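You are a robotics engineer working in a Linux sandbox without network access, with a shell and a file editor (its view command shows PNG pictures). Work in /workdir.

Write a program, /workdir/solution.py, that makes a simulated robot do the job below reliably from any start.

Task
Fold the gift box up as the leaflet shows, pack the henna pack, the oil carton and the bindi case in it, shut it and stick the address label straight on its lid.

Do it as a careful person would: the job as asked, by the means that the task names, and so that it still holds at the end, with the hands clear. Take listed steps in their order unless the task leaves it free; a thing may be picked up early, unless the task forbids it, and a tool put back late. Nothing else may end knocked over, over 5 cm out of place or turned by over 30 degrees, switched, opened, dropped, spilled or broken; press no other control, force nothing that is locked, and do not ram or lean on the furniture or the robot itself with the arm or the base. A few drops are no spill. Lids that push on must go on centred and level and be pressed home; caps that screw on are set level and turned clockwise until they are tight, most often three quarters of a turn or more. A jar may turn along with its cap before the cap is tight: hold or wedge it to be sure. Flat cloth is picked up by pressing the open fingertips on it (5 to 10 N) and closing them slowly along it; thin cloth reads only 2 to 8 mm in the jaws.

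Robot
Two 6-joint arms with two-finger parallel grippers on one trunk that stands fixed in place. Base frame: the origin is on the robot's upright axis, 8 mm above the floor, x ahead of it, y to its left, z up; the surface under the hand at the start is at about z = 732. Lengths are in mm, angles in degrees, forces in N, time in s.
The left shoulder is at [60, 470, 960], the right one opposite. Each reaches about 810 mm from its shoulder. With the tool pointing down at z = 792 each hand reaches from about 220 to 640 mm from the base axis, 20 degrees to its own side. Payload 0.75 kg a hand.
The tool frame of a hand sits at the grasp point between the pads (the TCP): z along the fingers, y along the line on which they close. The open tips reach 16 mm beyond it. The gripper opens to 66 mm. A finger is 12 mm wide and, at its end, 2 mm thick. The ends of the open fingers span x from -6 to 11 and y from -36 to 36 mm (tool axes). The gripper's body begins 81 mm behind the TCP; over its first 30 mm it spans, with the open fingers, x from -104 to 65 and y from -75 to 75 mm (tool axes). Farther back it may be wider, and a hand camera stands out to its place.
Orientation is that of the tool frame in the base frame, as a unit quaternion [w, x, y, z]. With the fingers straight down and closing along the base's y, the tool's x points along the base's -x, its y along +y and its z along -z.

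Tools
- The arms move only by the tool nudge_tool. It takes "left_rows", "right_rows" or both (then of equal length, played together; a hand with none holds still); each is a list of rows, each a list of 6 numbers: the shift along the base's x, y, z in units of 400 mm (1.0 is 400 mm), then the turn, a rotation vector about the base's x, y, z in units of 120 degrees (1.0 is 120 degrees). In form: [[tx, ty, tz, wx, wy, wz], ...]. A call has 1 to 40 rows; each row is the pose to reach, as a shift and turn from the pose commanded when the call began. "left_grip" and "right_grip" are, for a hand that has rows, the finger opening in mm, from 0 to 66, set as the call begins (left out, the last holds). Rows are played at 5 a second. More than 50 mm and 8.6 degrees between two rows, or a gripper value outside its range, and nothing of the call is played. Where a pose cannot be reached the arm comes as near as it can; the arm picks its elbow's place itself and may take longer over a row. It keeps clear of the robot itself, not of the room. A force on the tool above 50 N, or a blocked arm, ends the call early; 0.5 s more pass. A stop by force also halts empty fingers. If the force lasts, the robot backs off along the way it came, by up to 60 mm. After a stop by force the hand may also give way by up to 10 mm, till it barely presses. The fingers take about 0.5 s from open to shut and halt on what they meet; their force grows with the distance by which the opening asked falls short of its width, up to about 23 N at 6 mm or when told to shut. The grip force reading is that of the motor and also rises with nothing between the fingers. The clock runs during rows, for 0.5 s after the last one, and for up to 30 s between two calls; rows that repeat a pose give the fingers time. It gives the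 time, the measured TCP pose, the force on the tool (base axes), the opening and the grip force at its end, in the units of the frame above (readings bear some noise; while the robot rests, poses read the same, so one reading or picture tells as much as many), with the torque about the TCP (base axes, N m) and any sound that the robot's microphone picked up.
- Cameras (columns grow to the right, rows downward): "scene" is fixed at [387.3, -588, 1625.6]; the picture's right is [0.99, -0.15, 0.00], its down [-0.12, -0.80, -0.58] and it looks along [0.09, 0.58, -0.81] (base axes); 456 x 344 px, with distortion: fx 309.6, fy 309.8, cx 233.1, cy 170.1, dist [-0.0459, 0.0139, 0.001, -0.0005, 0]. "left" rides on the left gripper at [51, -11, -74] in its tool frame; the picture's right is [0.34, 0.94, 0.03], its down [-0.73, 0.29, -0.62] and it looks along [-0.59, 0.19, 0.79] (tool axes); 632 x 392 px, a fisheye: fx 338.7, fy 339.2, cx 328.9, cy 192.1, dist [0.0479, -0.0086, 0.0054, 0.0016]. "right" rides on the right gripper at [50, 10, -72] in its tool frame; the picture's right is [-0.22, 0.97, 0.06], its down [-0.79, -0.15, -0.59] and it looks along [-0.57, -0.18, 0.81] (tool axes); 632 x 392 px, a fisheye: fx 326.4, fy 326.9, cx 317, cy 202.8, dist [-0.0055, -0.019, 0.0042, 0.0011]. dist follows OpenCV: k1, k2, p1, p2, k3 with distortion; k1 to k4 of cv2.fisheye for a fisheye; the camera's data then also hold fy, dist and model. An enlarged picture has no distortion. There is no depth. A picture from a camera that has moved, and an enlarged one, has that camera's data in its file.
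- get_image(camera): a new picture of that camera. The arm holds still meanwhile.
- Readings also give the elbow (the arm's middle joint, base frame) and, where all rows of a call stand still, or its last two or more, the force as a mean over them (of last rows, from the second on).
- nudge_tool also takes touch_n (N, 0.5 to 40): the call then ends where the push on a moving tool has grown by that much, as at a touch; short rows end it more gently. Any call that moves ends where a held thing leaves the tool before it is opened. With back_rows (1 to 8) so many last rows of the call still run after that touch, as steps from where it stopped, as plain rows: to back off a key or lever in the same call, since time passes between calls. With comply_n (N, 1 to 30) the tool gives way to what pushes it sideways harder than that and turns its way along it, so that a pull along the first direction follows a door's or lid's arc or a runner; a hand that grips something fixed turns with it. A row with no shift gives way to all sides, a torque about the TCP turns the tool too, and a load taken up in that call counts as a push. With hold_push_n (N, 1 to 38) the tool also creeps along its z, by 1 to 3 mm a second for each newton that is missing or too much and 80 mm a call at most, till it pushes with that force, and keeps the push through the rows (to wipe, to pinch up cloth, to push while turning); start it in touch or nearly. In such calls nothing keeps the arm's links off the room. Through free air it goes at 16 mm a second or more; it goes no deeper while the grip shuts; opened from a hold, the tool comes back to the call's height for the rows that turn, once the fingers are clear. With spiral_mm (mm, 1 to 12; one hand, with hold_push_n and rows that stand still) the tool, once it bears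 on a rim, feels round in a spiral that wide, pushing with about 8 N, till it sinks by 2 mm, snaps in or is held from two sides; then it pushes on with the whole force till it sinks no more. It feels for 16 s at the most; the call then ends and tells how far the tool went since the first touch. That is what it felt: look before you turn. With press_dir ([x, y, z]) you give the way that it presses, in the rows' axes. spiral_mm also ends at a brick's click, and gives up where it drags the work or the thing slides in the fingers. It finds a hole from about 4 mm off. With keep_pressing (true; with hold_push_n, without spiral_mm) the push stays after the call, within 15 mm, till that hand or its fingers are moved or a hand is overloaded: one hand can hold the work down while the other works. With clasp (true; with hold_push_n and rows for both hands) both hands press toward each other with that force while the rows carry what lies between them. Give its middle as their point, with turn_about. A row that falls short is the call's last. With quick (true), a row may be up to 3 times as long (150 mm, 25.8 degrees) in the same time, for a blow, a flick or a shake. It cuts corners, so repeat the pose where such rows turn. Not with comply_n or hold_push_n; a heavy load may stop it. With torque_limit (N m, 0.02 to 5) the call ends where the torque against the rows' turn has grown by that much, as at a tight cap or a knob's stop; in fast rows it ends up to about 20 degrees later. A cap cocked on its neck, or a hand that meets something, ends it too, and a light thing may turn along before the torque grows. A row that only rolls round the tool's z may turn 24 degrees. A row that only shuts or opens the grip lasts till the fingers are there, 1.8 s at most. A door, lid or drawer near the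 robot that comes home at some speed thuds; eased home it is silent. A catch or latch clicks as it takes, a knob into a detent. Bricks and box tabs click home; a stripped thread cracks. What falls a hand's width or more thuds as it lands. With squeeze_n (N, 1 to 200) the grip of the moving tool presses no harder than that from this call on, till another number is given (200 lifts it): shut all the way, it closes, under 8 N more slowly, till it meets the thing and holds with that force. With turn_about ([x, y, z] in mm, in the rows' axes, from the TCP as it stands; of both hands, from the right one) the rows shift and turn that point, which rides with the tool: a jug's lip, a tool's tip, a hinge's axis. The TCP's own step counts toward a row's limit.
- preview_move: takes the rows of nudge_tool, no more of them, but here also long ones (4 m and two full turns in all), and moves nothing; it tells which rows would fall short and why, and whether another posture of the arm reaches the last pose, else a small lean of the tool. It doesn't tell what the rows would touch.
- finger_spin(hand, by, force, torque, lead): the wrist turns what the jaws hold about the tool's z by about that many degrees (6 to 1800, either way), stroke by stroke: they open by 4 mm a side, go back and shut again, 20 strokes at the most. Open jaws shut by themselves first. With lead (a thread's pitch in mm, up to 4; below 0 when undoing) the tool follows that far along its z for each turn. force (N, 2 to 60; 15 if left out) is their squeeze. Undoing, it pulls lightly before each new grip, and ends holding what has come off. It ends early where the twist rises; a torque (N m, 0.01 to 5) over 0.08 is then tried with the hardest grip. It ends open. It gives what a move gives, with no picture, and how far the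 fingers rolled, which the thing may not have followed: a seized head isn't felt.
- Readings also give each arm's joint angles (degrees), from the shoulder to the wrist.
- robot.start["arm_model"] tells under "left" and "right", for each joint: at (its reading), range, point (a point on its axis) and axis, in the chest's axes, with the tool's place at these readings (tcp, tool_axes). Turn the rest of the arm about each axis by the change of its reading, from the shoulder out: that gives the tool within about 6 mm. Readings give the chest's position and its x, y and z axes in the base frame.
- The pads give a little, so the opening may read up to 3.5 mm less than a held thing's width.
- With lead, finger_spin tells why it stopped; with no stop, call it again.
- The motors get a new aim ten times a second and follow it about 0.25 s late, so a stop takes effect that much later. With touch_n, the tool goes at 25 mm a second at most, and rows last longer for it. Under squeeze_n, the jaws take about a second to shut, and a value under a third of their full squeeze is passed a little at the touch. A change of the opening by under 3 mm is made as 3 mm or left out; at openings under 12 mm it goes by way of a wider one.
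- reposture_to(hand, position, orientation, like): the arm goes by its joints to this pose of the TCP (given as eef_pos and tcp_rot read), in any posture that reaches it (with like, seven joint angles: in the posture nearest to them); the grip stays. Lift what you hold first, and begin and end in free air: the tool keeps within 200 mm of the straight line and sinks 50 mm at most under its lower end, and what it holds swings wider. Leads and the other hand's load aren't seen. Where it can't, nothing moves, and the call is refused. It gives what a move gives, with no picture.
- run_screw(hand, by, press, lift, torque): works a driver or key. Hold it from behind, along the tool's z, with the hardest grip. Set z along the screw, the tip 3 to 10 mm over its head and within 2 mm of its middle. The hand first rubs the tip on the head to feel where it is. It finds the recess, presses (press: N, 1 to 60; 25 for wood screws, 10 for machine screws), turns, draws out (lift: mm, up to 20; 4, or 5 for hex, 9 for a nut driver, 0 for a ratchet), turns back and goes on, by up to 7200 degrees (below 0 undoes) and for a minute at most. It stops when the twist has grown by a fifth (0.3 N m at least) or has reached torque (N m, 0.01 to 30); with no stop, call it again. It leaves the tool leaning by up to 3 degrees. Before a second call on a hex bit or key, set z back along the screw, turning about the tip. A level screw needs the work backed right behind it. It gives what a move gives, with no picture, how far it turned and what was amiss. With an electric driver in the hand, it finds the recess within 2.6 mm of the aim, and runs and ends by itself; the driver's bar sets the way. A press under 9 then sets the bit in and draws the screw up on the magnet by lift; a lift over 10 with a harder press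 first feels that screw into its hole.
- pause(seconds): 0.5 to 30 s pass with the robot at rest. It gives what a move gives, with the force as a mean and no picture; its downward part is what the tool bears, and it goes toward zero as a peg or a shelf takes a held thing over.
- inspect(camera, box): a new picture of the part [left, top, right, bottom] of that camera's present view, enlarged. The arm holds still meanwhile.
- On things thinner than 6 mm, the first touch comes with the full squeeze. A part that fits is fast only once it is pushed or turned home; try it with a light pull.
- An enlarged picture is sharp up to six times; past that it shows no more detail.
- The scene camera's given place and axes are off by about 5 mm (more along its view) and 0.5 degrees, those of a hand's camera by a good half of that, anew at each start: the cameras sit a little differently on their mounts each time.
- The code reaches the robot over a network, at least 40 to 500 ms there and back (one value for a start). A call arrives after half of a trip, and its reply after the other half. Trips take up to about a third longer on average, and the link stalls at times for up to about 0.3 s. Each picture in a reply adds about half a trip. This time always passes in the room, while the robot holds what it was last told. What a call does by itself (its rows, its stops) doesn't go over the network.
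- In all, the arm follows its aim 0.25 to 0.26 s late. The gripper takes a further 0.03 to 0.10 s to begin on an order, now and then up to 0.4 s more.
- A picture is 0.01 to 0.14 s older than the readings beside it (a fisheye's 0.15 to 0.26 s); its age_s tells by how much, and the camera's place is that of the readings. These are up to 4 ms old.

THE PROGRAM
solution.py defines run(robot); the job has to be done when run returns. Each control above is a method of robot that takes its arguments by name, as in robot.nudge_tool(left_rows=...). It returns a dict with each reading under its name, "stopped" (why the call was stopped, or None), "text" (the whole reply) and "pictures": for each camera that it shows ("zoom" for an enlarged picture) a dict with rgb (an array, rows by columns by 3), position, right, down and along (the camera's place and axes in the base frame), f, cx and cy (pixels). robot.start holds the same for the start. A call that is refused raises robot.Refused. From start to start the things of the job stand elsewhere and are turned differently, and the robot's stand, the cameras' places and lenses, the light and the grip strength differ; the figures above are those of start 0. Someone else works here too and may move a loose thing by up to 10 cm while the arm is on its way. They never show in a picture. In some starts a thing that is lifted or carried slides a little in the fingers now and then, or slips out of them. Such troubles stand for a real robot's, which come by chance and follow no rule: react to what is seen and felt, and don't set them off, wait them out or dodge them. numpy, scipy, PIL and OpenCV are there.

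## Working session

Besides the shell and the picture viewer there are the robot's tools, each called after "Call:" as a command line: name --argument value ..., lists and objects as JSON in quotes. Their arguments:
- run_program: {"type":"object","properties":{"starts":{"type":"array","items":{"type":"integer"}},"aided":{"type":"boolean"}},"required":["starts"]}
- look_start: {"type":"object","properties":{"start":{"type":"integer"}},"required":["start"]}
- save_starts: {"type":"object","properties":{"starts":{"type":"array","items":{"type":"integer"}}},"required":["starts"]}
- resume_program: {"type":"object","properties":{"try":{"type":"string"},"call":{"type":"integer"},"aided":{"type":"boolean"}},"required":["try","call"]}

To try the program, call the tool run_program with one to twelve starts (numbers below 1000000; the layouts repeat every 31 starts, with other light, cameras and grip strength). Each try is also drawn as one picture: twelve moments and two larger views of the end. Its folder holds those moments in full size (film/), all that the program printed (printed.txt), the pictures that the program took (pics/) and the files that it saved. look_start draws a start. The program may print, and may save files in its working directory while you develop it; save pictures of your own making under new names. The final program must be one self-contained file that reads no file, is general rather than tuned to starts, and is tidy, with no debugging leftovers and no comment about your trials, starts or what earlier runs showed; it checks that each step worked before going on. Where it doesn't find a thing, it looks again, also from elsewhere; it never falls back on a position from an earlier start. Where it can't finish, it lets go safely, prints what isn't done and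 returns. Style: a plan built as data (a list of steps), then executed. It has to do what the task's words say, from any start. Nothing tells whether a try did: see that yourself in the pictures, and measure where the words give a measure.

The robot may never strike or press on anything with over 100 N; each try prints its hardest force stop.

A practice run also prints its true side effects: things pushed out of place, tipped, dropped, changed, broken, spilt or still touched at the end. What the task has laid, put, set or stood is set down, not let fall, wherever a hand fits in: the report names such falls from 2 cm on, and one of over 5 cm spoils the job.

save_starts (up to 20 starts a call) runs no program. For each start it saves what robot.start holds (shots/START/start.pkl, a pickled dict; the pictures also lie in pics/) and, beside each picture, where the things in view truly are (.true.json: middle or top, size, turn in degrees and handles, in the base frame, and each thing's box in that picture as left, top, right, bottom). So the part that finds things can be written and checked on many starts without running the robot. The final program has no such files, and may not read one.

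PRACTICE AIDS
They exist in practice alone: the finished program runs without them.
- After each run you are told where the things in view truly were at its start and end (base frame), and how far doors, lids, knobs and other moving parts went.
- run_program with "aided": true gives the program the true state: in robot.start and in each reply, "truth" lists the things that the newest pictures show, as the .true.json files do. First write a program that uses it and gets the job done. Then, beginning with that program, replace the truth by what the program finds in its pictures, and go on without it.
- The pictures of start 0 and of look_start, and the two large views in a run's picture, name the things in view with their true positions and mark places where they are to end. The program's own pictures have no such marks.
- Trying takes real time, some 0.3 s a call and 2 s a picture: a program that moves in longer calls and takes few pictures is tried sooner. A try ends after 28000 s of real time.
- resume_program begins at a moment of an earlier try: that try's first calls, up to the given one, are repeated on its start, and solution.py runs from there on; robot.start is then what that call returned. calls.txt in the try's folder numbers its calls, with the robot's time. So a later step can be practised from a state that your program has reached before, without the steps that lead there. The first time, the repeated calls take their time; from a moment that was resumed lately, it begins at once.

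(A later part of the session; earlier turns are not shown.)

```bash
cd /workdir && ls && wc -l src/*.py && cat src/60_pack.py
```

```text
L
R
S
V
build.py
dev
mont.py
pics
runs
shots
show.py
solution.py
src
start0
  165 src/10_geometry.py
  185 src/20_motion.py
  190 src/30_vision.py
   40 src/35_model.py
  103 src/37_track.py
   92 src/38_things.py
   90 src/40_calibrate.py
   16 src/45_needs.py
  135 src/50_job.py
   95 src/52_look.py
   67 src/54_place.py
  249 src/56_fold.py
  180 src/60_pack.py
   70 src/65_label.py
   83 src/70_plan.py
 1760 total

    # ------------------------------------------------------------ packing

    def way_in(self, slot, along, width=30):
        """Waypoints that bring a gift to its slot, tilted so that the hand clears the walls and the open lid."""
        x, y, roll, tilt, slide = slot
        r = (attitude(tilt, 0, roll) if roll == -90 else attitude(0, tilt, roll)) @ ry(along)
        low = vec(x, y, CARD + 4 + GRASP_HEIGHT + width / 2 * abs(sin(tilt)))
        return ([at(point, attitude(15, 0, roll) @ ry(along)) for point in ((-30, 185, 100), (-25, 60, 100))]
                + [at(low - distance * r[:, 2], r) for distance in (70, 35, 0)] + [at(low + (slide, 0, 0), r)])

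    def best_grasp(self, gift, slot):
        """The most upright fingertip pose that takes a gift by its long sides, and its lean along the gift."""
        arm, obstacles, found = self.arms["left"], self.obstacles(), []
        leans = [along for along in ((0, -8, 8, -16, 16) if slot[2] == -90 else (0, 8, 16))
                 if all(arm.reaches(self.placed("left", waypoint)[:2]) for waypoint in self.way_in(slot, along))]
        for turn, along, across in itertools.product((0, 180), leans, (0, -6, 6, -12, 12, -18, 18)):
            rotation = gift.pose[1] @ rz(turn) @ rx(across) @ ry(along) @ DOWN
            position = gift.pose[0] + (GRASP_HEIGHT - gift.size[2] / 2 + abs(sin(across)) * gift.size[1] / 2) * UP
            way = [(position + z * UP, rotation) for z in (0, 40, 80)]
            if all(arm.reaches(pose, 2) for pose in way):
                cramped = max(0, 10 - min(clearance(pose, obstacles) for pose in way))
                found.append((abs(along) + 2 * abs(across) + 3 * cramped + abs(arm.joints_for(way[0])[5] + 60) / 40, way[0], along))
        if not found:
            raise Failed(f"the {gift.name} is out of reach")
        return min(found, key=lambda entry: entry[0])[1:]

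    def approach(self, name, slot):
        """Bring the open fingers over a gift; if it is no longer under them, find it anew."""
        gift = self.find(name)
        for _ in range(3):
            (position, rotation), along = self.best_grasp(gift, slot)
            self.travel("left", (position, rotation), 90)
            self.rig.move({"left": [(position + 40 * UP, rotation)]}, 120, dwell=1)
            seen, (share,) = fit_block([self.rig.look("left")], gift, (3, 3, 0.01, 0.01, 0.01, 3, 0.01, 0.01, 0.01))
            log('  hover', seen.pose[0] - gift.pose[0], share)  # DEV
            if share > 0.3 and np.linalg.norm(seen.pose[0] - gift.pose[0]) < 5:
                break
            before, gift = gift, self.find(name)
            if np.linalg.norm(before.pose[0] - gift.pose[0]) < 4:
                self.travel("left", (position, rotation), 90)
                break
        return gift, (position, rotation), along

    def holds(self, gift):
        return gift.size[1] - 7 < self.arms["left"].width < gift.size[1] + 13

    def pack(self, name, slot):
        self.rest("right")
        gift, (position, rotation), along = self.approach(name, slot)
        above = position + 80 * UP, rotation
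        self.rig.move({"left": [(position + 30 * UP, rotation)]}, 100, {"left": min(66, gift.size[1] + 21)}, 1)
        self.rig.move({"left": [(position, rotation)]}, 50, dwell=1)
        self.rig.move({"left": [(position, rotation)]}, grips={"left": 0}, dwell=6, squeeze_n=GENTLE_GRIP)
        if not self.holds(gift):
            raise Failed(f"the fingers missed the {name}")
        try:
            self.rig.move({"left": [above]})
            self.put(gift, slot, along)
        except Failed:
            if self.holds(gift) and name in self.things:
                self.travel("left", above, 90)
                self.rig.move({"left": [above, (position + 2 * UP, rotation)]}, 60)
            raise

    def put(self, gift, slot, along):
        width = self.arms["left"].width + 1
        way = self.way_in(slot, along, width)
        self.travel("left", self.placed("left", way[0]), 90)
        for path, speed in ((way[1:4], 100), (way[4:], 40)):
            self.move("left", path, speed, dwell=1)
            if not self.holds(gift):
                raise Failed(f"the {gift.name} slipped out of the fingers")
        self.rig.grip("left", np.hypot(width, gift.size[2]) + 2.5, squeeze_n=200)
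        del self.things[gift.name]
        self.move("left", way[3:4], 40)
        self.move("left", way[2::-1], 140)

    def packed(self, name):
        """Whether a gift's colour shows on the box's floor."""
        size = USUAL_SIZES[name]
        floor = apply(self.box, list(itertools.product(range(-48, 49, 2), range(-80, 81, 2), (CARD + size[2],))))
        for view in itertools.islice(self.look_round("left", self.box[0], 270), 3):
            area = 4 * np.sum(sample(shade(view, name), view.project(floor)) > 0.28)
            log('  packed', name, area / size[0] / size[1])  # DEV
            if area > 0.3 * size[0] * size[1]:
                return True
        return False

    # ------------------------------------------------------------ shutting

    def lid_crease(self, point, flat, lid=None):
        pose = panel_poses(self.angles if lid is None else dict(self.angles, lid=lid))["lid"]
        return Hinge(apply(pose, vec(*point, CARD / 2)), pose[1] @ vec(*flat, 0), pose[1] @ UP), pose[1] @ ry(90)

    def twist(self, starts, hinge, r, radius, angle):
        """Take a free panel, which stands at its start angle, in each hand; then bend them over in turn."""
        def spot(a, back=0.0):
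            return at(hinge.behind(a, radius, 0), matrix_of(a * np.cross(hinge.flat, hinge.square)) @ r, (2, 0, back - 6))

        for hand, start in starts.items():
            self.move(hand, [spot(start, 50)], 140, grip=40)
            self.move(hand, [spot(start)], 80)
            self.rig.grip(hand, 0)
        held = {}
        for hand, start in starts.items():
            angles = [a for a in sweep(start, angle, 5) if self.can_follow(hand, [spot(a)])]
            held[hand] = angles[-1]
            self.move(hand, [spot(a) for a in angles], 60)
            self.wait(11)
            self.move(hand, [spot(a) for a in angles[::-1] if a > 0.41 * held[hand]], 80)
        for hand, angle in held.items():
            self.move(hand, [spot(KEPT_SHARE * angle)], 80)
            self.rig.grip(hand, 20)
            self.move(hand, [spot(KEPT_SHARE * angle, 50), spot(0, 50)], 100)

    def bend_wings(self):
        hinge, lid = self.lid_crease((174, 77), (0, 1))
        self.move(HANDS, [at((20, 150, 180), attitude(0, 21, -90))], 150)
        self.twist({hand: self.angles[hand + " wing"] for hand in HANDS}, hinge, lid @ attitude(0, 21, -90), 32, 126)
        self.move(HANDS, [at((30, 160, 170), attitude(0, 25, -90))], 150)

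    def crease_wings(self):
        """Fold both wings on with one fingertip each, and close the other fingers on the lid's back."""
        def spot(a, width, back=0.0):
            return at(hinge.behind(a, 29), lid @ attitude(0, 68, -90), (-5, -width / 2, back))

        (hinge, lid), first = self.lid_crease((168, 77), (0, 1)), min(self.angles[hand + " wing"] for hand in HANDS)
        self.move(HANDS, [at((30, 160, 170), attitude(0, 25, -90)), spot(first, 36, 32)], 140, grip=36)
        self.move(HANDS, [spot(first, 36, 8)] + [spot(a, 36) for a in sweep(first, 115)], 50)
        for a, width in ((127, 26), (140, 21.5), (152, 16.5)):
            self.move(HANDS, [spot(a, width)], 50, grip=width)
        self.wait(10)
        position, r, _ = spot(a, width)
        self.move(HANDS, [at(position + (-6, 8, 0), r)], 50, grip=50)
        self.move(HANDS, [at(position + (-10, 60, 15), r)], 80)

    def pin_wall(self, hand):
        """Hold the box down by a side wall's top, clear of the lid's way."""
        r, edge = attitude(0, 37, 0), (2, 2, 0)
        self.move(hand, [at((0, 86, z), r, edge) for z in (95, 64)], 150, grip=0, dwell=1)
        self.move(hand, [at((0, 86, 56), r, edge, down * UP) for down in (0, -21)], 30)

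    def bend_flap(self):
        hand, (hinge, lid) = self.near, self.lid_crease((202.6, 63), (1, 0))
        self.pin_wall(OTHER[hand])
        self.move(hand, [at((0, 160, 190), attitude(0, 45, 20))], 150)
        self.twist({hand: self.angles["flap"]}, hinge, lid @ attitude(0, 66, 90), 27, 100)
        self.move(hand, [at((0, 160, 190), attitude(0, 45, 20))], 150)

    def shut_lid(self):
        """Swing the lid down with one fingertip on its back and one bending the flap just enough to pass the front wall.

        The flap keeps its spring, which holds the lid shut.
        """
        def astride(lid, flap, force, width=29, back=0.0):
            hinge, axes = self.lid_crease((202.6, 35), (1, 0), lid)
            return at(hinge.behind(flap, 27), axes @ attitude(-8 - lid / 4.5, 14, -90), (2, -width / 2, back), -force * hinge.flat)

        def on_top(lid, force, above=0.0):
            hinge, _ = self.lid_crease((181, 35), (1, 0), lid)
            return at(hinge.behind(0, 0) + above * UP, attitude(4, 6, -90), (2, 18, 0), -force * UP)

        hand, lid, flap = self.near, self.angles["lid"], self.angles["flap"]
        self.pin_wall(OTHER[hand])
        self.move(hand, [at((20, 130, 215), attitude(0, 25, -90)), astride(lid, flap, 0, 34, 32)], 140, grip=34)
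        self.move(hand, [astride(lid, flap, 0, 34, 8)] + [astride(lid, a, (a - flap) / 12, 34) for a in sweep(flap, 100)], 50)
        log('  start', tstate())  # DEV
        self.move(hand, [astride(lid, 100, 4)], grip=29)
        for part in np.array_split(sweep(lid, 72, 5), 5):  # DEV
            self.move(hand, [astride(a, np.interp(a, (30, 55), (100, 112)), 5) for a in part], 60)  # DEV
        self.move(hand, [astride(72, 100, 0)], 40)
        self.move(hand, [on_top(75, 2)], 80, grip=36)
        self.move(hand, [on_top(a, 3) for a in sweep(80, 90, 5)] + [on_top(90, 9)], 40)
        self.wait(15)
        self.move(hand, [on_top(90, 0), on_top(90, 0, 60)], 40)

    def is_shut(self):
        self.angles["flap"] = 90
        return self.stands({"lid": 91}, 5)
```

```bash
cd /workdir && cat src/70_plan.py src/65_label.py && cat dev/full.py && cat build.py
```

```text
# ---------------------------------------------------------------- the plan

Step = collections.namedtuple("Step", "title action check tries", defaults=(3,))


def make_plan(job):
    def find(name):
        return Step(f"find the {name}", lambda: job.find(name), lambda: name in job.things, 2)

    def place(title, needs):
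        return Step(f"make room to {title}", lambda: job.make_room(needs), lambda: not job.better_place(needs), 6)

    def fold(title, action, angle, slack, *panels):
        return Step(title, action, lambda: job.stands(dict.fromkeys(panels, angle), slack))

    def ears(side):
        return fold(f"fold in the {side} ears", lambda: job.fold_ears(side), 96, 16, f"{side} back ear", f"{side} front ear")

    def pack(name, *slot):
        return Step(f"pack the {name}", lambda: job.pack(name, slot), lambda: job.packed(name), 4)

    return [
        Step("find the flat box", job.calibrate, lambda: job.box is not None),
        find(BOARD),
        find(LABEL),
        place("fold", FOR_FOLDING),
        fold("raise the front wall", job.raise_front, 40, 20, "front"),
        fold("crease the front wall", job.crease_front, 84, 16, "front"),
        fold("raise the back wall", job.raise_back, 62, 22, "back"),
        fold("crease the back wall", job.crease_back, 84, 16, "back"),
        ears("left"),
        ears("right"),
        fold("square the front and back walls", job.square_walls, 87, 10, "front", "back"),
        fold("raise the right side wall", lambda: job.raise_side("right"), 48, 20, "right outer"),
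        Step("roll in the right side wall", job.roll_right_side, lambda: job.side_locked("right")),
        place("fold the left side wall", FOR_LEFT_WALL),
        fold("raise the left side wall", lambda: job.raise_side("left"), 48, 20, "left outer"),
        Step("roll in the left side wall", job.roll_left_side, lambda: job.side_locked("left")),
        place("pack", FOR_PACKING),
        pack(HENNA, 29, 0, -90, 28, 0),
        pack(OIL, -2, -34, -90, 11, 0),
        pack(BINDI, -19, 38, -180, -7, 6),
        place("shut the lid", FOR_SHUTTING),
        fold("bend the lid's wings", job.bend_wings, 76, 15, "left wing", "right wing"),
        fold("crease the lid's wings", job.crease_wings, 90, 16, "left wing", "right wing"),
        fold("bend the tuck flap", job.bend_flap, 60, 16, "flap"),
        Step("shut the lid", job.shut_lid, job.is_shut, 1),
        Step("peel the label off its feeder", job.peel_label, job.holds_label),
        Step("stick the label on the lid", job.stick_label, job.label_sits, 1),
    ]


def carry_out(job, step):
    for _ in range(step.tries):
        try:
            step.action()
        except Failed as trouble:
            print(f"Trouble at '{step.title}': {trouble}.")
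            log('TROUBLE', traceback.format_exc())  # DEV
            job.draw_back()
        if step.check():
            return
        log('CHECK FAILED', step.title)  # DEV
    raise Failed("its check failed")


def run(robot):
    job = Job(Rig(robot))
    plan = make_plan(job)
    try:
        while plan:
            carry_out(job, plan[0])
            plan.pop(0)
        print("The box is folded, packed, shut and labelled.")
    except (Failed, robot.Refused) as trouble:
        print(f"Could not {plan[0].title}: {trouble}. Not done: {'; '.join(step.title for step in plan)}.")
        with contextlib.suppress(Failed, robot.Refused):
            job.draw_back()
    if job.box:
        with contextlib.suppress(Failed, robot.Refused):
            job.rest(HANDS)

    # ------------------------------------------------------------ the label

    def peel_label(self):
        """Hook the label's free end upward with one fingertip, pinch it and peel it off the feeder."""
        self.rest(HANDS)
        edge, hinge = compose(self.find(LABEL).pose, (vec(-15, 0, 0), np.eye(3))), Hinge((0, 0, 0), (-1, 0, 0))

        def spot(point, width):
            return at(point, r, (2, -width / 2, -10))

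        for lean in (15, 12, 9, 6):
            r = attitude(lean, 0, -90)
            if all(self.is_free("right", self.placed("right", spot((-32, 0, z), 66), edge)[:2]) for z in (0, 40)):
                break
        self.travel("right", self.placed("right", spot((-32, 0, 40), 66), edge), 105)
        self.move("right", [spot((-32, 0, 1), 66)], 60, dwell=1, frame=edge)
        self.move("right", [spot(hinge.behind(a, 23 - a / 40, 0), 66) for a in sweep(0, 58)], 25, dwell=1, frame=edge)
        for width, dwell in ((44, 0), (22, 0), (0, 4)):
            self.move("right", [spot(hinge.behind(58, 21.5, 0), width)], 55, width, dwell, edge)
        self.move("right", [spot(point, 0) for point in ((0, 0, 45), (15, 0, 75), (25, 0, 110))], 30, frame=edge)

    def holds_label(self):
        """Hold the label aslant over the lid, and see with the other hand's camera how it sits in the fingers."""
        self.things.pop(LABEL, None)
        over = self.placed("right", at((0, 0, LID_HEIGHT + 58), attitude(42, 0, -90)))
        self.travel("right", over, 150)
        self.rig.move({"right": [over]}, dwell=1)
        guess = Block(LABEL, (apply(self.arms["right"].tip, (2, 0, 22.6)), self.box[1] @ ry(48)), USUAL_SIZES[LABEL])
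        views = []
        for point, r in (((45, 105, 140), attitude(-12, 25, -105)), ((90, 85, 150), attitude(-12, 18, -130))):
            self.move("left", [at(point, r)], 150, grip=66, dwell=1)
            views.append(self.rig.look("left"))
        self.stand_by("left")
        label, shares = fit_block(views, guess, (5, 5, 2, 2, 5, 8, 0.01, 0.01, 0.01), (30, 20, 12, 8, 5, 4))
        log('  in hand', shares, apply(invert(guess.pose), label.pose[0]), turn_of(guess.pose[1].T @ label.pose[1]))  # DEV
        if shares.min() > 0.4:
            self.things[LABEL] = label
        return LABEL in self.things

    def stick_label(self):
        """Set the label's far end on the lid, lay it down, pin that end, let go and press the rest on."""
        hinge, (centre, axes) = Hinge((LID_MIDDLE + 39, 0, LID_HEIGHT), (-1, 0, 0)), self.things[LABEL].pose
        pinch, r = self.unplaced("right", self.arms["right"].tip, (centre, axes))
        r = ry(48) @ rz(atan2(r[1, 2], r[0, 2])) @ ry(-48) @ attitude(42, 0, -90)
        path = [hinge.behind(a, 39 - pinch[0] - (48 - a) / 20, 0) + (0, pinch[1], 0) for a in sweep(48, 8)]
        self.move("right", [at(point, r) for point in [path[0] + 8 * UP] + path], 30)
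        pressing, edge = attitude(-10, 55, -90), (10, 0, 0)

        def press(x, above=0.0, force=0.0):
            return at((LID_MIDDLE + x, 0, LID_HEIGHT + above), pressing, edge, -force * UP)

        self.move("left", [at((25, 120, 130), pressing, edge), press(27, 10)], 140, grip=0)
        self.move("left", [press(27), press(27, 0, 7)], 30, dwell=2)
        self.move("right", [at(path[-1], r, (0, -5, 0))], 30, grip=10, dwell=2)
        self.move("right", [at(path[-1] + shift, r, (0, -5, 0)) for shift in ((-20, 0, 6), (-25, 20, 40))], 35)
        self.stand_by("right")
        for x in sweep(32, -32, 13):
            self.move("left", [press(x, 12), press(x), press(x, 0, 6), press(x, 0, 6), press(x), press(x, 12)], 40)

    def label_sits(self):
        """Whether the label is seen to lie straight in the middle of the lid."""
        self.survey({"lid": 91})
        self.rest("right")
        views = list(itertools.islice(self.look_round("left", apply(self.box, (LID_MIDDLE, 0, LID_HEIGHT)), 210), 2))
        guess = search_block(views, LABEL, USUAL_SIZES[LABEL], self.box[0][2] + LID_HEIGHT, self.box[0], 60)
        label, shares = fit_block(views, guess, (8, 8, 2, 2, 3, 8, 0.01, 0.01, 0.01))
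        position, _ = pose = compose(invert(self.box), label.pose)
        log('  label', shares, position, yaw_of(pose))  # DEV
        return shares.min() > 0.5 and np.hypot(position[0] - LID_MIDDLE, position[1]) < 15 and abs(wrap(yaw_of(pose), 180)) < 8
FIRST,STOP=None,99
def tbox(): return true_box(Dev.truth,Dev.fresh,Dev.truth['gift box']['centre'][2]-1.5)
_survey=Job.survey
def _s(job,expected):
    q=Dev.quiet; Dev.quiet=True
    try: _survey(job,expected)
    finally:
        Dev.quiet=q
        if 'gift box' in Dev.truth:
            b,A=tbox(); b=compose(job.G,b)
            log('  seen',job.box[0][:2].round(),'%.1f'%yaw_of(job.box),'err',(job.box[0]-b[0])[:2].round(1),'%.1f'%(yaw_of(job.box)-yaw_of(b)),' '.join('%s %.0f/%.0f'%(SHORT[TNAME[k]],v,A.get(k,-99)) for k,v in job.angles.items() if k in TNAME and (k in expected or abs(v-A.get(k,v))>4)))
        else: log('  seen',job.box[0][:2].round(),'%.1f'%yaw_of(job.box),' '.join('%s %.0f'%(SHORT[TNAME[k]],v) for k,v in job.angles.items() if k in expected or k in('front','back','lid')))
Job.survey=_s
_find=Job.find
def _f(job,name):
    q=Dev.quiet; Dev.quiet=True
    try: b=_find(job,name)
    finally: Dev.quiet=q
    if name in Dev.truth:
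        t=true_block(name); p=compose(job.G,t.pose); log('  found',name,'err',apply(invert(p),b.pose[0]).round(1),'%.1f'%wrap(yaw_of(b.pose)-yaw_of(p),180),(b.size-t.size).round(1))
    return b
Job.find=_f
def experiment(job):
    plan=make_plan(job); Dev.quiet=not hasattr(job,'step')
    for i in range(getattr(job,'step',0) if FIRST is None else FIRST,min(STOP,len(plan))):
        job.step=i; checkpoint('s%d'%i); log('####',i,plan[i].title)
        try: carry_out(job,plan[i])
        except Failed as e:
            log('FAILED',i,traceback.format_exc()); print('FAILED',i,e)
            if job.box: snap('failed')
            return
        if i==0:
            Dev.quiet=False
            if Dev.truth: job.G=compose(job.box,invert(tbox()[0]))
    job.step=i+1; checkpoint('s%d'%(i+1)); snap('end'); job.rest(HANDS); print('OK')
import sys,glob,base64,zlib,re,pickle
src=''.join(open(f).read() for f in sorted(glob.glob('/workdir/src/*.py')))
if sys.argv[1]=='final':
    out='\n'.join(l for l in src.split('\n') if not l.endswith('# DEV'))
else:
    st=[]
    for run,cp in zip(sys.argv[2::2],sys.argv[3::2]):
        d=sorted(glob.glob('/workdir/runs/'+run+'*'))[0]; raw=pickle.load(open(f'{d}/states.pkl','rb'))[cp]
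        st.append(base64.b64encode(zlib.compress(raw)).decode())
        print('resume',d.split('/')[-1],'call',pickle.loads(raw)['calls'])
    out=src+open('/workdir/dev/model.py').read()+open('/workdir/dev/hooks.py').read()+open('/workdir/dev/survey.py').read()+'\nSTATE=%r\n'%st+open('/workdir/dev/'+sys.argv[1]+'.py').read()
compile(out,'solution.py','exec'); open('/workdir/solution.py','w').write(out)
```

```bash
cd /workdir && cat src/10_geometry.py src/20_motion.py src/35_model.py src/45_needs.py
```

```text
"""Fold a roll-end gift box, pack three gifts in it, shut it and label its lid.

Lengths are in mm and angles in degrees. A pose is a pair (position, rotation matrix).
The box frame has its origin on the table under the middle of the box's floor,
x from the front wall to the back wall, y to the left and z up.
"""
import collections
import contextlib
import functools
import itertools
import re

import cv2
import numpy as np
from scipy import ndimage as ndi
from scipy.optimize import least_squares
from scipy.spatial.transform import Rotation

HANDS = ("left", "right")
SIDE = {"left": 1.0, "right": -1.0}
OTHER = {"left": "right", "right": "left"}


class Failed(Exception):
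    """A step did not work and cannot be mended."""


# ---------------------------------------------------------------- geometry

def vec(*values):
    return np.array(values, float)


def unit(v):
    return v / np.linalg.norm(v, axis=-1, keepdims=True)


def cos(angle):
    return np.cos(np.radians(angle))


def sin(angle):
    return np.sin(np.radians(angle))


def atan2(y, x):
    return np.degrees(np.arctan2(y, x))


def acos(c):
    return np.degrees(np.arccos(np.clip(c, -1, 1)))


def wrap(angle, period=360.0):
    return (angle + period / 2) % period - period / 2


def rx(a):
    return np.array([[1, 0, 0], [0, cos(a), -sin(a)], [0, sin(a), cos(a)]])


def ry(a):
    return np.array([[cos(a), 0, sin(a)], [0, 1, 0], [-sin(a), 0, cos(a)]])


def rz(a):
    return np.array([[cos(a), -sin(a), 0], [sin(a), cos(a), 0], [0, 0, 1]])


def turn_of(matrix):
    return Rotation.from_matrix(matrix).as_rotvec(degrees=True)


def matrix_of(turn):
    return Rotation.from_rotvec(turn, degrees=True).as_matrix()


def compose(a, b):
    return a[0] + a[1] @ b[0], a[1] @ b[1]


def invert(a):
    return -a[1].T @ a[0], a[1].T


def apply(pose, points):
    return np.asarray(points, float) @ pose[1].T + pose[0]


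def blend(a, b, share):
    return a[0] + share * (b[0] - a[0]), matrix_of(share * turn_of(b[1] @ a[1].T)) @ a[1]


def yaw_of(pose):
    return atan2(pose[1][1, 0], pose[1][0, 0])


def apart(a, b):
    return np.linalg.norm(a[0] - b[0]) + 2 * abs(wrap(yaw_of(a) - yaw_of(b)))


UP = vec(0, 0, 1)
DOWN = ry(180)

# ---------------------------------------------------------------- arm kinematics

UPPER_ARM, FOREARM, WRIST_TO_TCP, ELBOW_CRANK = 305.94, 300.0, 199.8, 11.31
TCP_TO_TIP = 16.0
JOINT_LOW = vec(-173, -100, 22, -173, 8, -173)
JOINT_HIGH = vec(173, 68, 174, 173, 123, 173)


def shoulder(hand):
    return vec(60, 470 * SIDE[hand], 960)


def chain(hand, q):
    """The TCP pose, and a point on each joint's axis and that axis."""
    s = -SIDE[hand]
    waist = rz(s * q[0])
    fore = waist @ ry(q[1] + q[2])
    rolled = fore @ rz(s * q[3])
    tool = rolled @ ry(q[4]) @ rz(s * q[5])
    root = shoulder(hand)
    elbow = root + waist @ ry(q[1] + ELBOW_CRANK)[:, 2] * UPPER_ARM
    wrist = elbow + fore[:, 2] * FOREARM
    points = np.array([root, root, elbow, wrist, wrist, wrist])
    axes = np.array([s * UP, waist[:, 1], waist[:, 1], s * fore[:, 2], rolled[:, 1], s * tool[:, 2]])
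    return (wrist + tool[:, 2] * WRIST_TO_TCP, tool), points, axes


def forward(hand, q):
    return chain(hand, q)[0]


def inverse(hand, pose):
    """Joint angles, elbow up, for a TCP pose."""
    s = -SIDE[hand]
    w = pose[0] - pose[1][:, 2] * WRIST_TO_TCP - shoulder(hand)
    bearing, reach = atan2(w[1], w[0]), np.linalg.norm(w)
    lift = acos((UPPER_ARM ** 2 + reach ** 2 - FOREARM ** 2) / (2 * UPPER_ARM * reach))
    bend = acos((reach ** 2 - UPPER_ARM ** 2 - FOREARM ** 2) / (2 * UPPER_ARM * FOREARM))
    upper = atan2(np.hypot(w[0], w[1]), w[2]) - lift - ELBOW_CRANK
    elbow = bend + ELBOW_CRANK
    m = (rz(bearing) @ ry(upper + elbow)).T @ pose[1]
    return vec(s * bearing, upper, elbow, s * atan2(m[1, 2], m[0, 2]), acos(m[2, 2]), s * atan2(m[2, 1], -m[2, 0]))


def gravity_load(hand, q):
    """Rough torque of the arm's own weight on each joint, in N m."""
    (_, tool), points, axes = chain(hand, q)
    root, elbow, wrist = points[0], points[2], points[3]
    links = ((0.8, root + 0.7 * (elbow - root), 2), (0.75, elbow + 0.6 * (wrist - elbow), 3),
             (0.9, wrist + tool @ vec(-12, 0, 90), 6))
    load = np.zeros(6)
    for mass, centre, n in links:
        lever = centre - points[:n]
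        load[:n] += 0.00981 * mass * (lever[:, 0] * axes[:n, 1] - lever[:, 1] * axes[:n, 0])
    return load


def read_pose(reply, hand):
    w, x, y, z = reply[hand + "_tcp_rot"]
    return vec(*reply[hand + "_eef_pos"]), Rotation.from_quat([x, y, z, w]).as_matrix()


# ---------------------------------------------------------------- motion

# Boxes round the fingers, the rail, the camera, its mount and the wrist, in the fingertips' frame.
HAND_PARTS = np.array([((-19, -50, -40), (16, 50, 0)), ((-29, -61, -90), (27, 61, -40)), ((-38, -78, -120), (20, 78, -90)),
                       ((35, -30, -125), (65, 30, -86)), ((-110, -24, -155), (-40, 24, -110)), ((-32, -32, -245), (32, 32, -120))])
BODY = np.array([(x, y, z) for y in range(-660, 661, 15)
                 for x, z in ((80, 888), (110, 888), (140, 888), (171, 888), (171, 860), (171, 830), (171, 800))], float)


def clearance(tip, points):
    """How far a hand keeps from the nearest of some points."""
    points = apply(invert(tip), points)[:, None]
    return np.maximum(HAND_PARTS[:, 0] - points, points - HAND_PARTS[:, 1]).max(-1).min()


def finger_shapes(width):
    """Points round each finger, in the fingertips' frame."""
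    ends = [[(x, y + width / 2, z) for x in xs for y in (-1, thick)] for xs, thick, z in (((-6, 11), 3, 1), ((-25, 19), 24, -55))]
    points = np.linspace(*ends, 5).reshape(-1, 3)
    return points, points * (1, -1, 1)


class Arm:
    """One arm: where its fingertips truly are, and what to command to get them somewhere."""

    SAG = vec(0, -0.15, -0.13, -0.55, -0.4, 0)
    FRICTION = vec(0.28, 0.7, 0.38, 0.1, 0.1, 0.3)
    COMPLIANCE = vec(0.6, 0.21, 0.26, 0.85, 0.5, 1.5)
    push = np.zeros(3)
    lead = np.zeros(6)
    trims = 12

    def __init__(self, hand, reply):
        self.hand = hand
        self.offset, self.flex, self.shift = np.zeros(6), np.zeros(6), np.zeros(3)
        self.sag, self.friction = self.SAG.copy(), self.FRICTION.copy()
        self.heading = np.zeros(6)
        self.history = []
        self.read(reply)
        self.aim = self.q.copy()
        self.command = forward(hand, self.motor_angles(self.q, self.heading))[0], DOWN

    def read(self, reply):
        self.q = inverse(self.hand, read_pose(reply, self.hand))
        self.width = reply[self.hand + "_width"]

    def tip_at(self, q):
        p, r = forward(self.hand, q + self.offset + self.flex * gravity_load(self.hand, q))
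        return p + self.shift + TCP_TO_TIP * r[:, 2], r

    @property
    def tip(self):
        return self.tip_at(self.q)

    @property
    def goal(self):
        return self.tip_at(self.aim)

    def joints_for(self, tip):
        q = inverse(self.hand, (tip[0] - self.shift - TCP_TO_TIP * tip[1][:, 2], tip[1])) - self.offset
        return q - self.flex * gravity_load(self.hand, q - self.flex * gravity_load(self.hand, q))

    def reaches(self, tip, margin=0.0):
        q = self.joints_for(tip)
        return bool(np.all(q > JOINT_LOW + margin) and np.all(q < JOINT_HIGH - margin))

    def motor_angles(self, q, heading):
        return q + self.sag * gravity_load(self.hand, q) + self.friction * heading

    def rows_for(self, steps):
        """Rows that lead the joints by their sag, their friction and the push wanted at each pose."""
        origin, rows = self.command, []
        for tip, self.push in steps:
            q = self.joints_for(tip)
            _, points, axes = chain(self.hand, q)
            lead = self.COMPLIANCE * np.sum(np.cross(tip[0] - points, self.push) * axes, 1) / 1000
            self.heading = np.clip(self.heading + (q + lead - self.aim - self.lead) / 0.1, -1, 1)
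            self.aim, self.lead = q, lead
            self.command = forward(self.hand, self.motor_angles(q, self.heading) + lead)
            rows.append(np.r_[(self.command[0] - origin[0]) / 400, turn_of(self.command[1] @ origin[1].T) / 120].tolist())
        return rows

    def halt(self):
        """After a stop the robot commands the pose at which the arm stays where it is."""
        self.command = forward(self.hand, self.q + 0.85 * self.sag * gravity_load(self.hand, self.q))
        self.aim, self.push, self.lead, self.heading, self.trims = self.q, np.zeros(3), np.zeros(6), np.zeros(6), 1

    def trim(self):
        """After a move through free air: correct the command's zero by the running mean of the misses."""
        implied = forward(self.hand, self.motor_angles(self.q, self.heading))
        self.trims = self.trims + 1 if np.linalg.norm(implied[0] - self.command[0]) < 6 else 1
        self.command = blend(self.command, implied, 1 / self.trims)

    def remember(self):
        self.history.append((self.command, self.q, self.heading, gravity_load(self.hand, self.q)))

    def learn_servo(self):
        """Fit sag, friction and the command's zero to the moves remembered in free air."""
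        spread = np.r_[[6.0] * 3, [0.3] * 3, 0.001, 0.02, 0.02, 0.1, 0.1, 0.001, 0.3 * self.FRICTION]

        def misfit(x):
            errors = [inverse(self.hand, (p + x[:3], r @ matrix_of(x[3:6]))) - q
                      - (self.SAG + x[6:12]) * load - (self.FRICTION + x[12:]) * heading
                      for (p, r), q, heading, load in self.history]
            return np.r_[(np.array(errors) / vec(0.08, 0.2, 0.2, 0.2, 0.2, 0.2)).ravel(), x / spread]

        x = least_squares(misfit, np.zeros(18), loss="soft_l1", max_nfev=8).x
        self.command = self.command[0] + x[:3], self.command[1] @ matrix_of(x[3:6])
        self.sag, self.friction = self.SAG + x[6:12], self.FRICTION + x[12:]
        self.history = []


class Rig:
    """Both arms and the cameras."""

    def __init__(self, robot):
        self.robot = robot
        self.reply = robot.start
        self.arms = {hand: Arm(hand, robot.start) for hand in HANDS}
        self.mounts = {hand: compose(invert(self.arms[hand].tip), camera_pose(robot.start["pictures"][hand]))
                       for hand in HANDS}
        self.given_mounts = dict(self.mounts)

    def spread(self, paths, speed):
        """Each hand's waypoints as one (pose, push) for each row."""
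        tips = {hand: [(self.arms[hand].goal, self.arms[hand].push)] for hand in paths}
        for leg in range(max(len(path) for path in paths.values())):
            ends = {}
            for hand, path in paths.items():
                position, rotation, push = (*path[min(leg, len(path) - 1)], np.zeros(3))[:3]
                ends[hand] = *tips[hand][-1], (position, rotation), push
            count = max(max(np.linalg.norm(b[0] - a[0]) / min(speed / 5, 32), np.linalg.norm(g - f) / 5,
                            np.linalg.norm(turn_of(b[1] @ a[1].T)) / min(speed / 10, 5.5)) for a, f, b, g in ends.values())
            count = max(1, int(np.ceil(count - 1e-3)))
            for hand, (a, f, b, g) in ends.items():
                tips[hand] += [(blend(a, b, t), f + t * (g - f)) for t in np.arange(1, count + 1) / count]
        return {hand: poses[1:] for hand, poses in tips.items()}

    def move(self, paths, speed=100.0, grips=None, dwell=0, **options):
        """Lead the fingertips through (position, rotation[, push]) at `speed` mm/s; two paths go in step.

        Returns all that the robot told meanwhile.
        """
        tips = {hand: poses + poses[-1:] * dwell for hand, poses in self.spread(paths, speed).items()}
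        for hand, poses in tips.items():
            if not all(self.arms[hand].reaches(pose) for pose, _ in poses):
                raise Failed(f"the {hand} hand cannot reach along its path")
        heard = ""
        for first in range(0, len(next(iter(tips.values()))), 40):
            call = {hand + "_rows": self.arms[hand].rows_for(poses[first:first + 40]) for hand, poses in tips.items()}
            call.update({hand + "_grip": float(width) for hand, width in (grips or {}).items() if first == 0})
            heard += self.play(dict(call, **options))
            if self.reply["stopped"]:
                rest = {hand: [(*arm.goal, arm.push)] for hand, arm in self.arms.items()}
                for arm in self.arms.values():
                    arm.halt()
                if "left the tool" not in self.reply["stopped"]:
                    raise Failed("a hand ran into something")
                row = first + int(re.search(r"\d+", self.reply["stopped"]).group())
                rest.update({hand: [(*pose, push) for pose, push in poses[min(row, len(poses)) - 1:]] for hand, poses in tips.items()})
                return heard + self.move(rest, speed, grips, **options)
        return heard

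    def play(self, call):
        self.reply = self.robot.nudge_tool(**call)
        for arm in self.arms.values():
            arm.read(self.reply)
        if "out of reach" in self.reply["text"]:
            raise Failed("a pose was out of reach")
        return self.reply["text"]

    def grip(self, hand, width, **options):
        self.move({hand: [(*self.arms[hand].goal, self.arms[hand].push)]}, grips={hand: width}, dwell=3, **options)
        return self.arms[hand].width

    def look(self, camera):
        picture = self.robot.get_image(camera=camera)["pictures"][camera]
        pose = compose(self.arms[camera].tip, self.mounts[camera]) if camera in HANDS else camera_pose(picture)
        view = View(picture, pose)
        for arm in self.arms.values():
            for finger in finger_shapes(arm.width):
                view.hide(apply(arm.tip, finger))
        return view



# ---------------------------------------------------------------- the box as hinged panels

def both_halves(half):
    return half + [(x, -y) for x, y in half[::-1]]


def list_panels():
    """Name: (parent, a point on its crease, the way it lies from there when flat, its flat outline)."""
    ear = [(54.3, 85), (101.6, 85), (100, 106.7), (85.9, 131.4), (58.3, 131.4), (54.3, 127.4)]
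    wing = [(105.8, 77), (108.8, 88.5), (118, 100), (133, 111.8), (148.5, 120), (181.5, 120), (196.1, 77)]
    panels = {
        "floor": (None, None, None, both_halves([(-51.6, 88.3), (51.6, 88.3)])),
        "front": ("floor", (-51.6, 0), (-1, 0), both_halves([(-94.2, 3), (-98.5, 8.4), (-103.7, 10), (-103.7, 85), (-51.6, 85)])),
        "back": ("floor", (51.6, 0), (1, 0), both_halves([(51.6, 85), (104.6, 85)])),
        "lid": ("back", (104.6, 0), (1, 0), both_halves([(104.6, 77), (202.6, 77)])),
        "flap": ("lid", (202.6, 0), (1, 0), both_halves([(202.6, 72), (229, 72), (236.5, 70), (242.8, 65.3), (247.2, 59), (249.2, 51.7)]))}
    for side, s in SIDE.items():
        for name, parent, y, outline in (
                ("front ear", "front", 85, [(-x, y) for x, y in ear]),
                ("back ear", "back", 85, ear),
                ("wing", "lid", 77, wing),
                ("outer", "floor", 88.3, [(-52.3, 88.3), (52.3, 88.3), (52.3, 141.4), (-52.3, 141.4)]),
                ("top", side + " outer", 141.4, [(-48.4, 141.4), (48.4, 141.4), (48, 147.9), (-48, 147.9)]),
                ("inner", side + " top", 147.9, [(-48, 147.9), (48, 147.9), (45.4, 197.5), (-45.4, 197.5)])):
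            panels[f"{side} {name}"] = parent, (0, s * y), (0, s), [(x, s * y) for x, y in outline]
    return panels


PANELS = list_panels()


def panel_poses(angles):
    """For each panel, the pose that takes it from the flat blank to its place in the box's frame."""
    poses = {"floor": (np.zeros(3), np.eye(3))}
    for name, (parent, point, flat, _) in list(PANELS.items())[1:]:
        turn, pivot = matrix_of(angles.get(name, 0.0) * vec(flat[1], -flat[0], 0)), vec(*point, CARD / 2)
        poses[name] = compose(poses[parent], (pivot - turn @ pivot, turn))
    return poses

# ---------------------------------------------------------------- what each stage asks of the box's place

# In the box's frame: the outlines that must clear the gift board and the taller label feeder, the points that must lie
# on the table, and the farthest place of a wrist (of the nearer hand, if none is named). Then the box's x and y ranges.
Needs = collections.namedtuple("Needs", "low high footing hand wrist xs ys")
FLOOR = both_halves([(-46, 82), (46, 82)])
AROUND_WALLS = both_halves([(-100, 150), (60, 150)])
AROUND_BLANK = [(-115, -200), (-80, -272), (20, -272), (40, -232), (125, -215), (135, -150), (250, -130),
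                (250, 130), (135, 150), (125, 215), (30, 260), (-45, 260), (-115, 200)]
FOR_FOLDING = Needs(OUTLINE, AROUND_BLANK, [(-104, 20), (-104, -20), (-30, -205)], None, (115, 66, 195), (369, 380), (-100, 100))
FOR_LEFT_WALL = Needs([(-46, -82), (46, -82), (46, 195), (0, 215), (-45, 215)], AROUND_WALLS,
                      FLOOR + [(-30, 205)], "right", (-55, 85, 280), (360, 390), (-100, 100))
FOR_PACKING = Needs(FLOOR, AROUND_WALLS, FLOOR, "left", (-57, -25, 300), (362, 385), (-60, 40))
FOR_SHUTTING = Needs(FLOOR, AROUND_WALLS, FLOOR, None, (0, 90, 280), (362, 380), (-45, 45))
```

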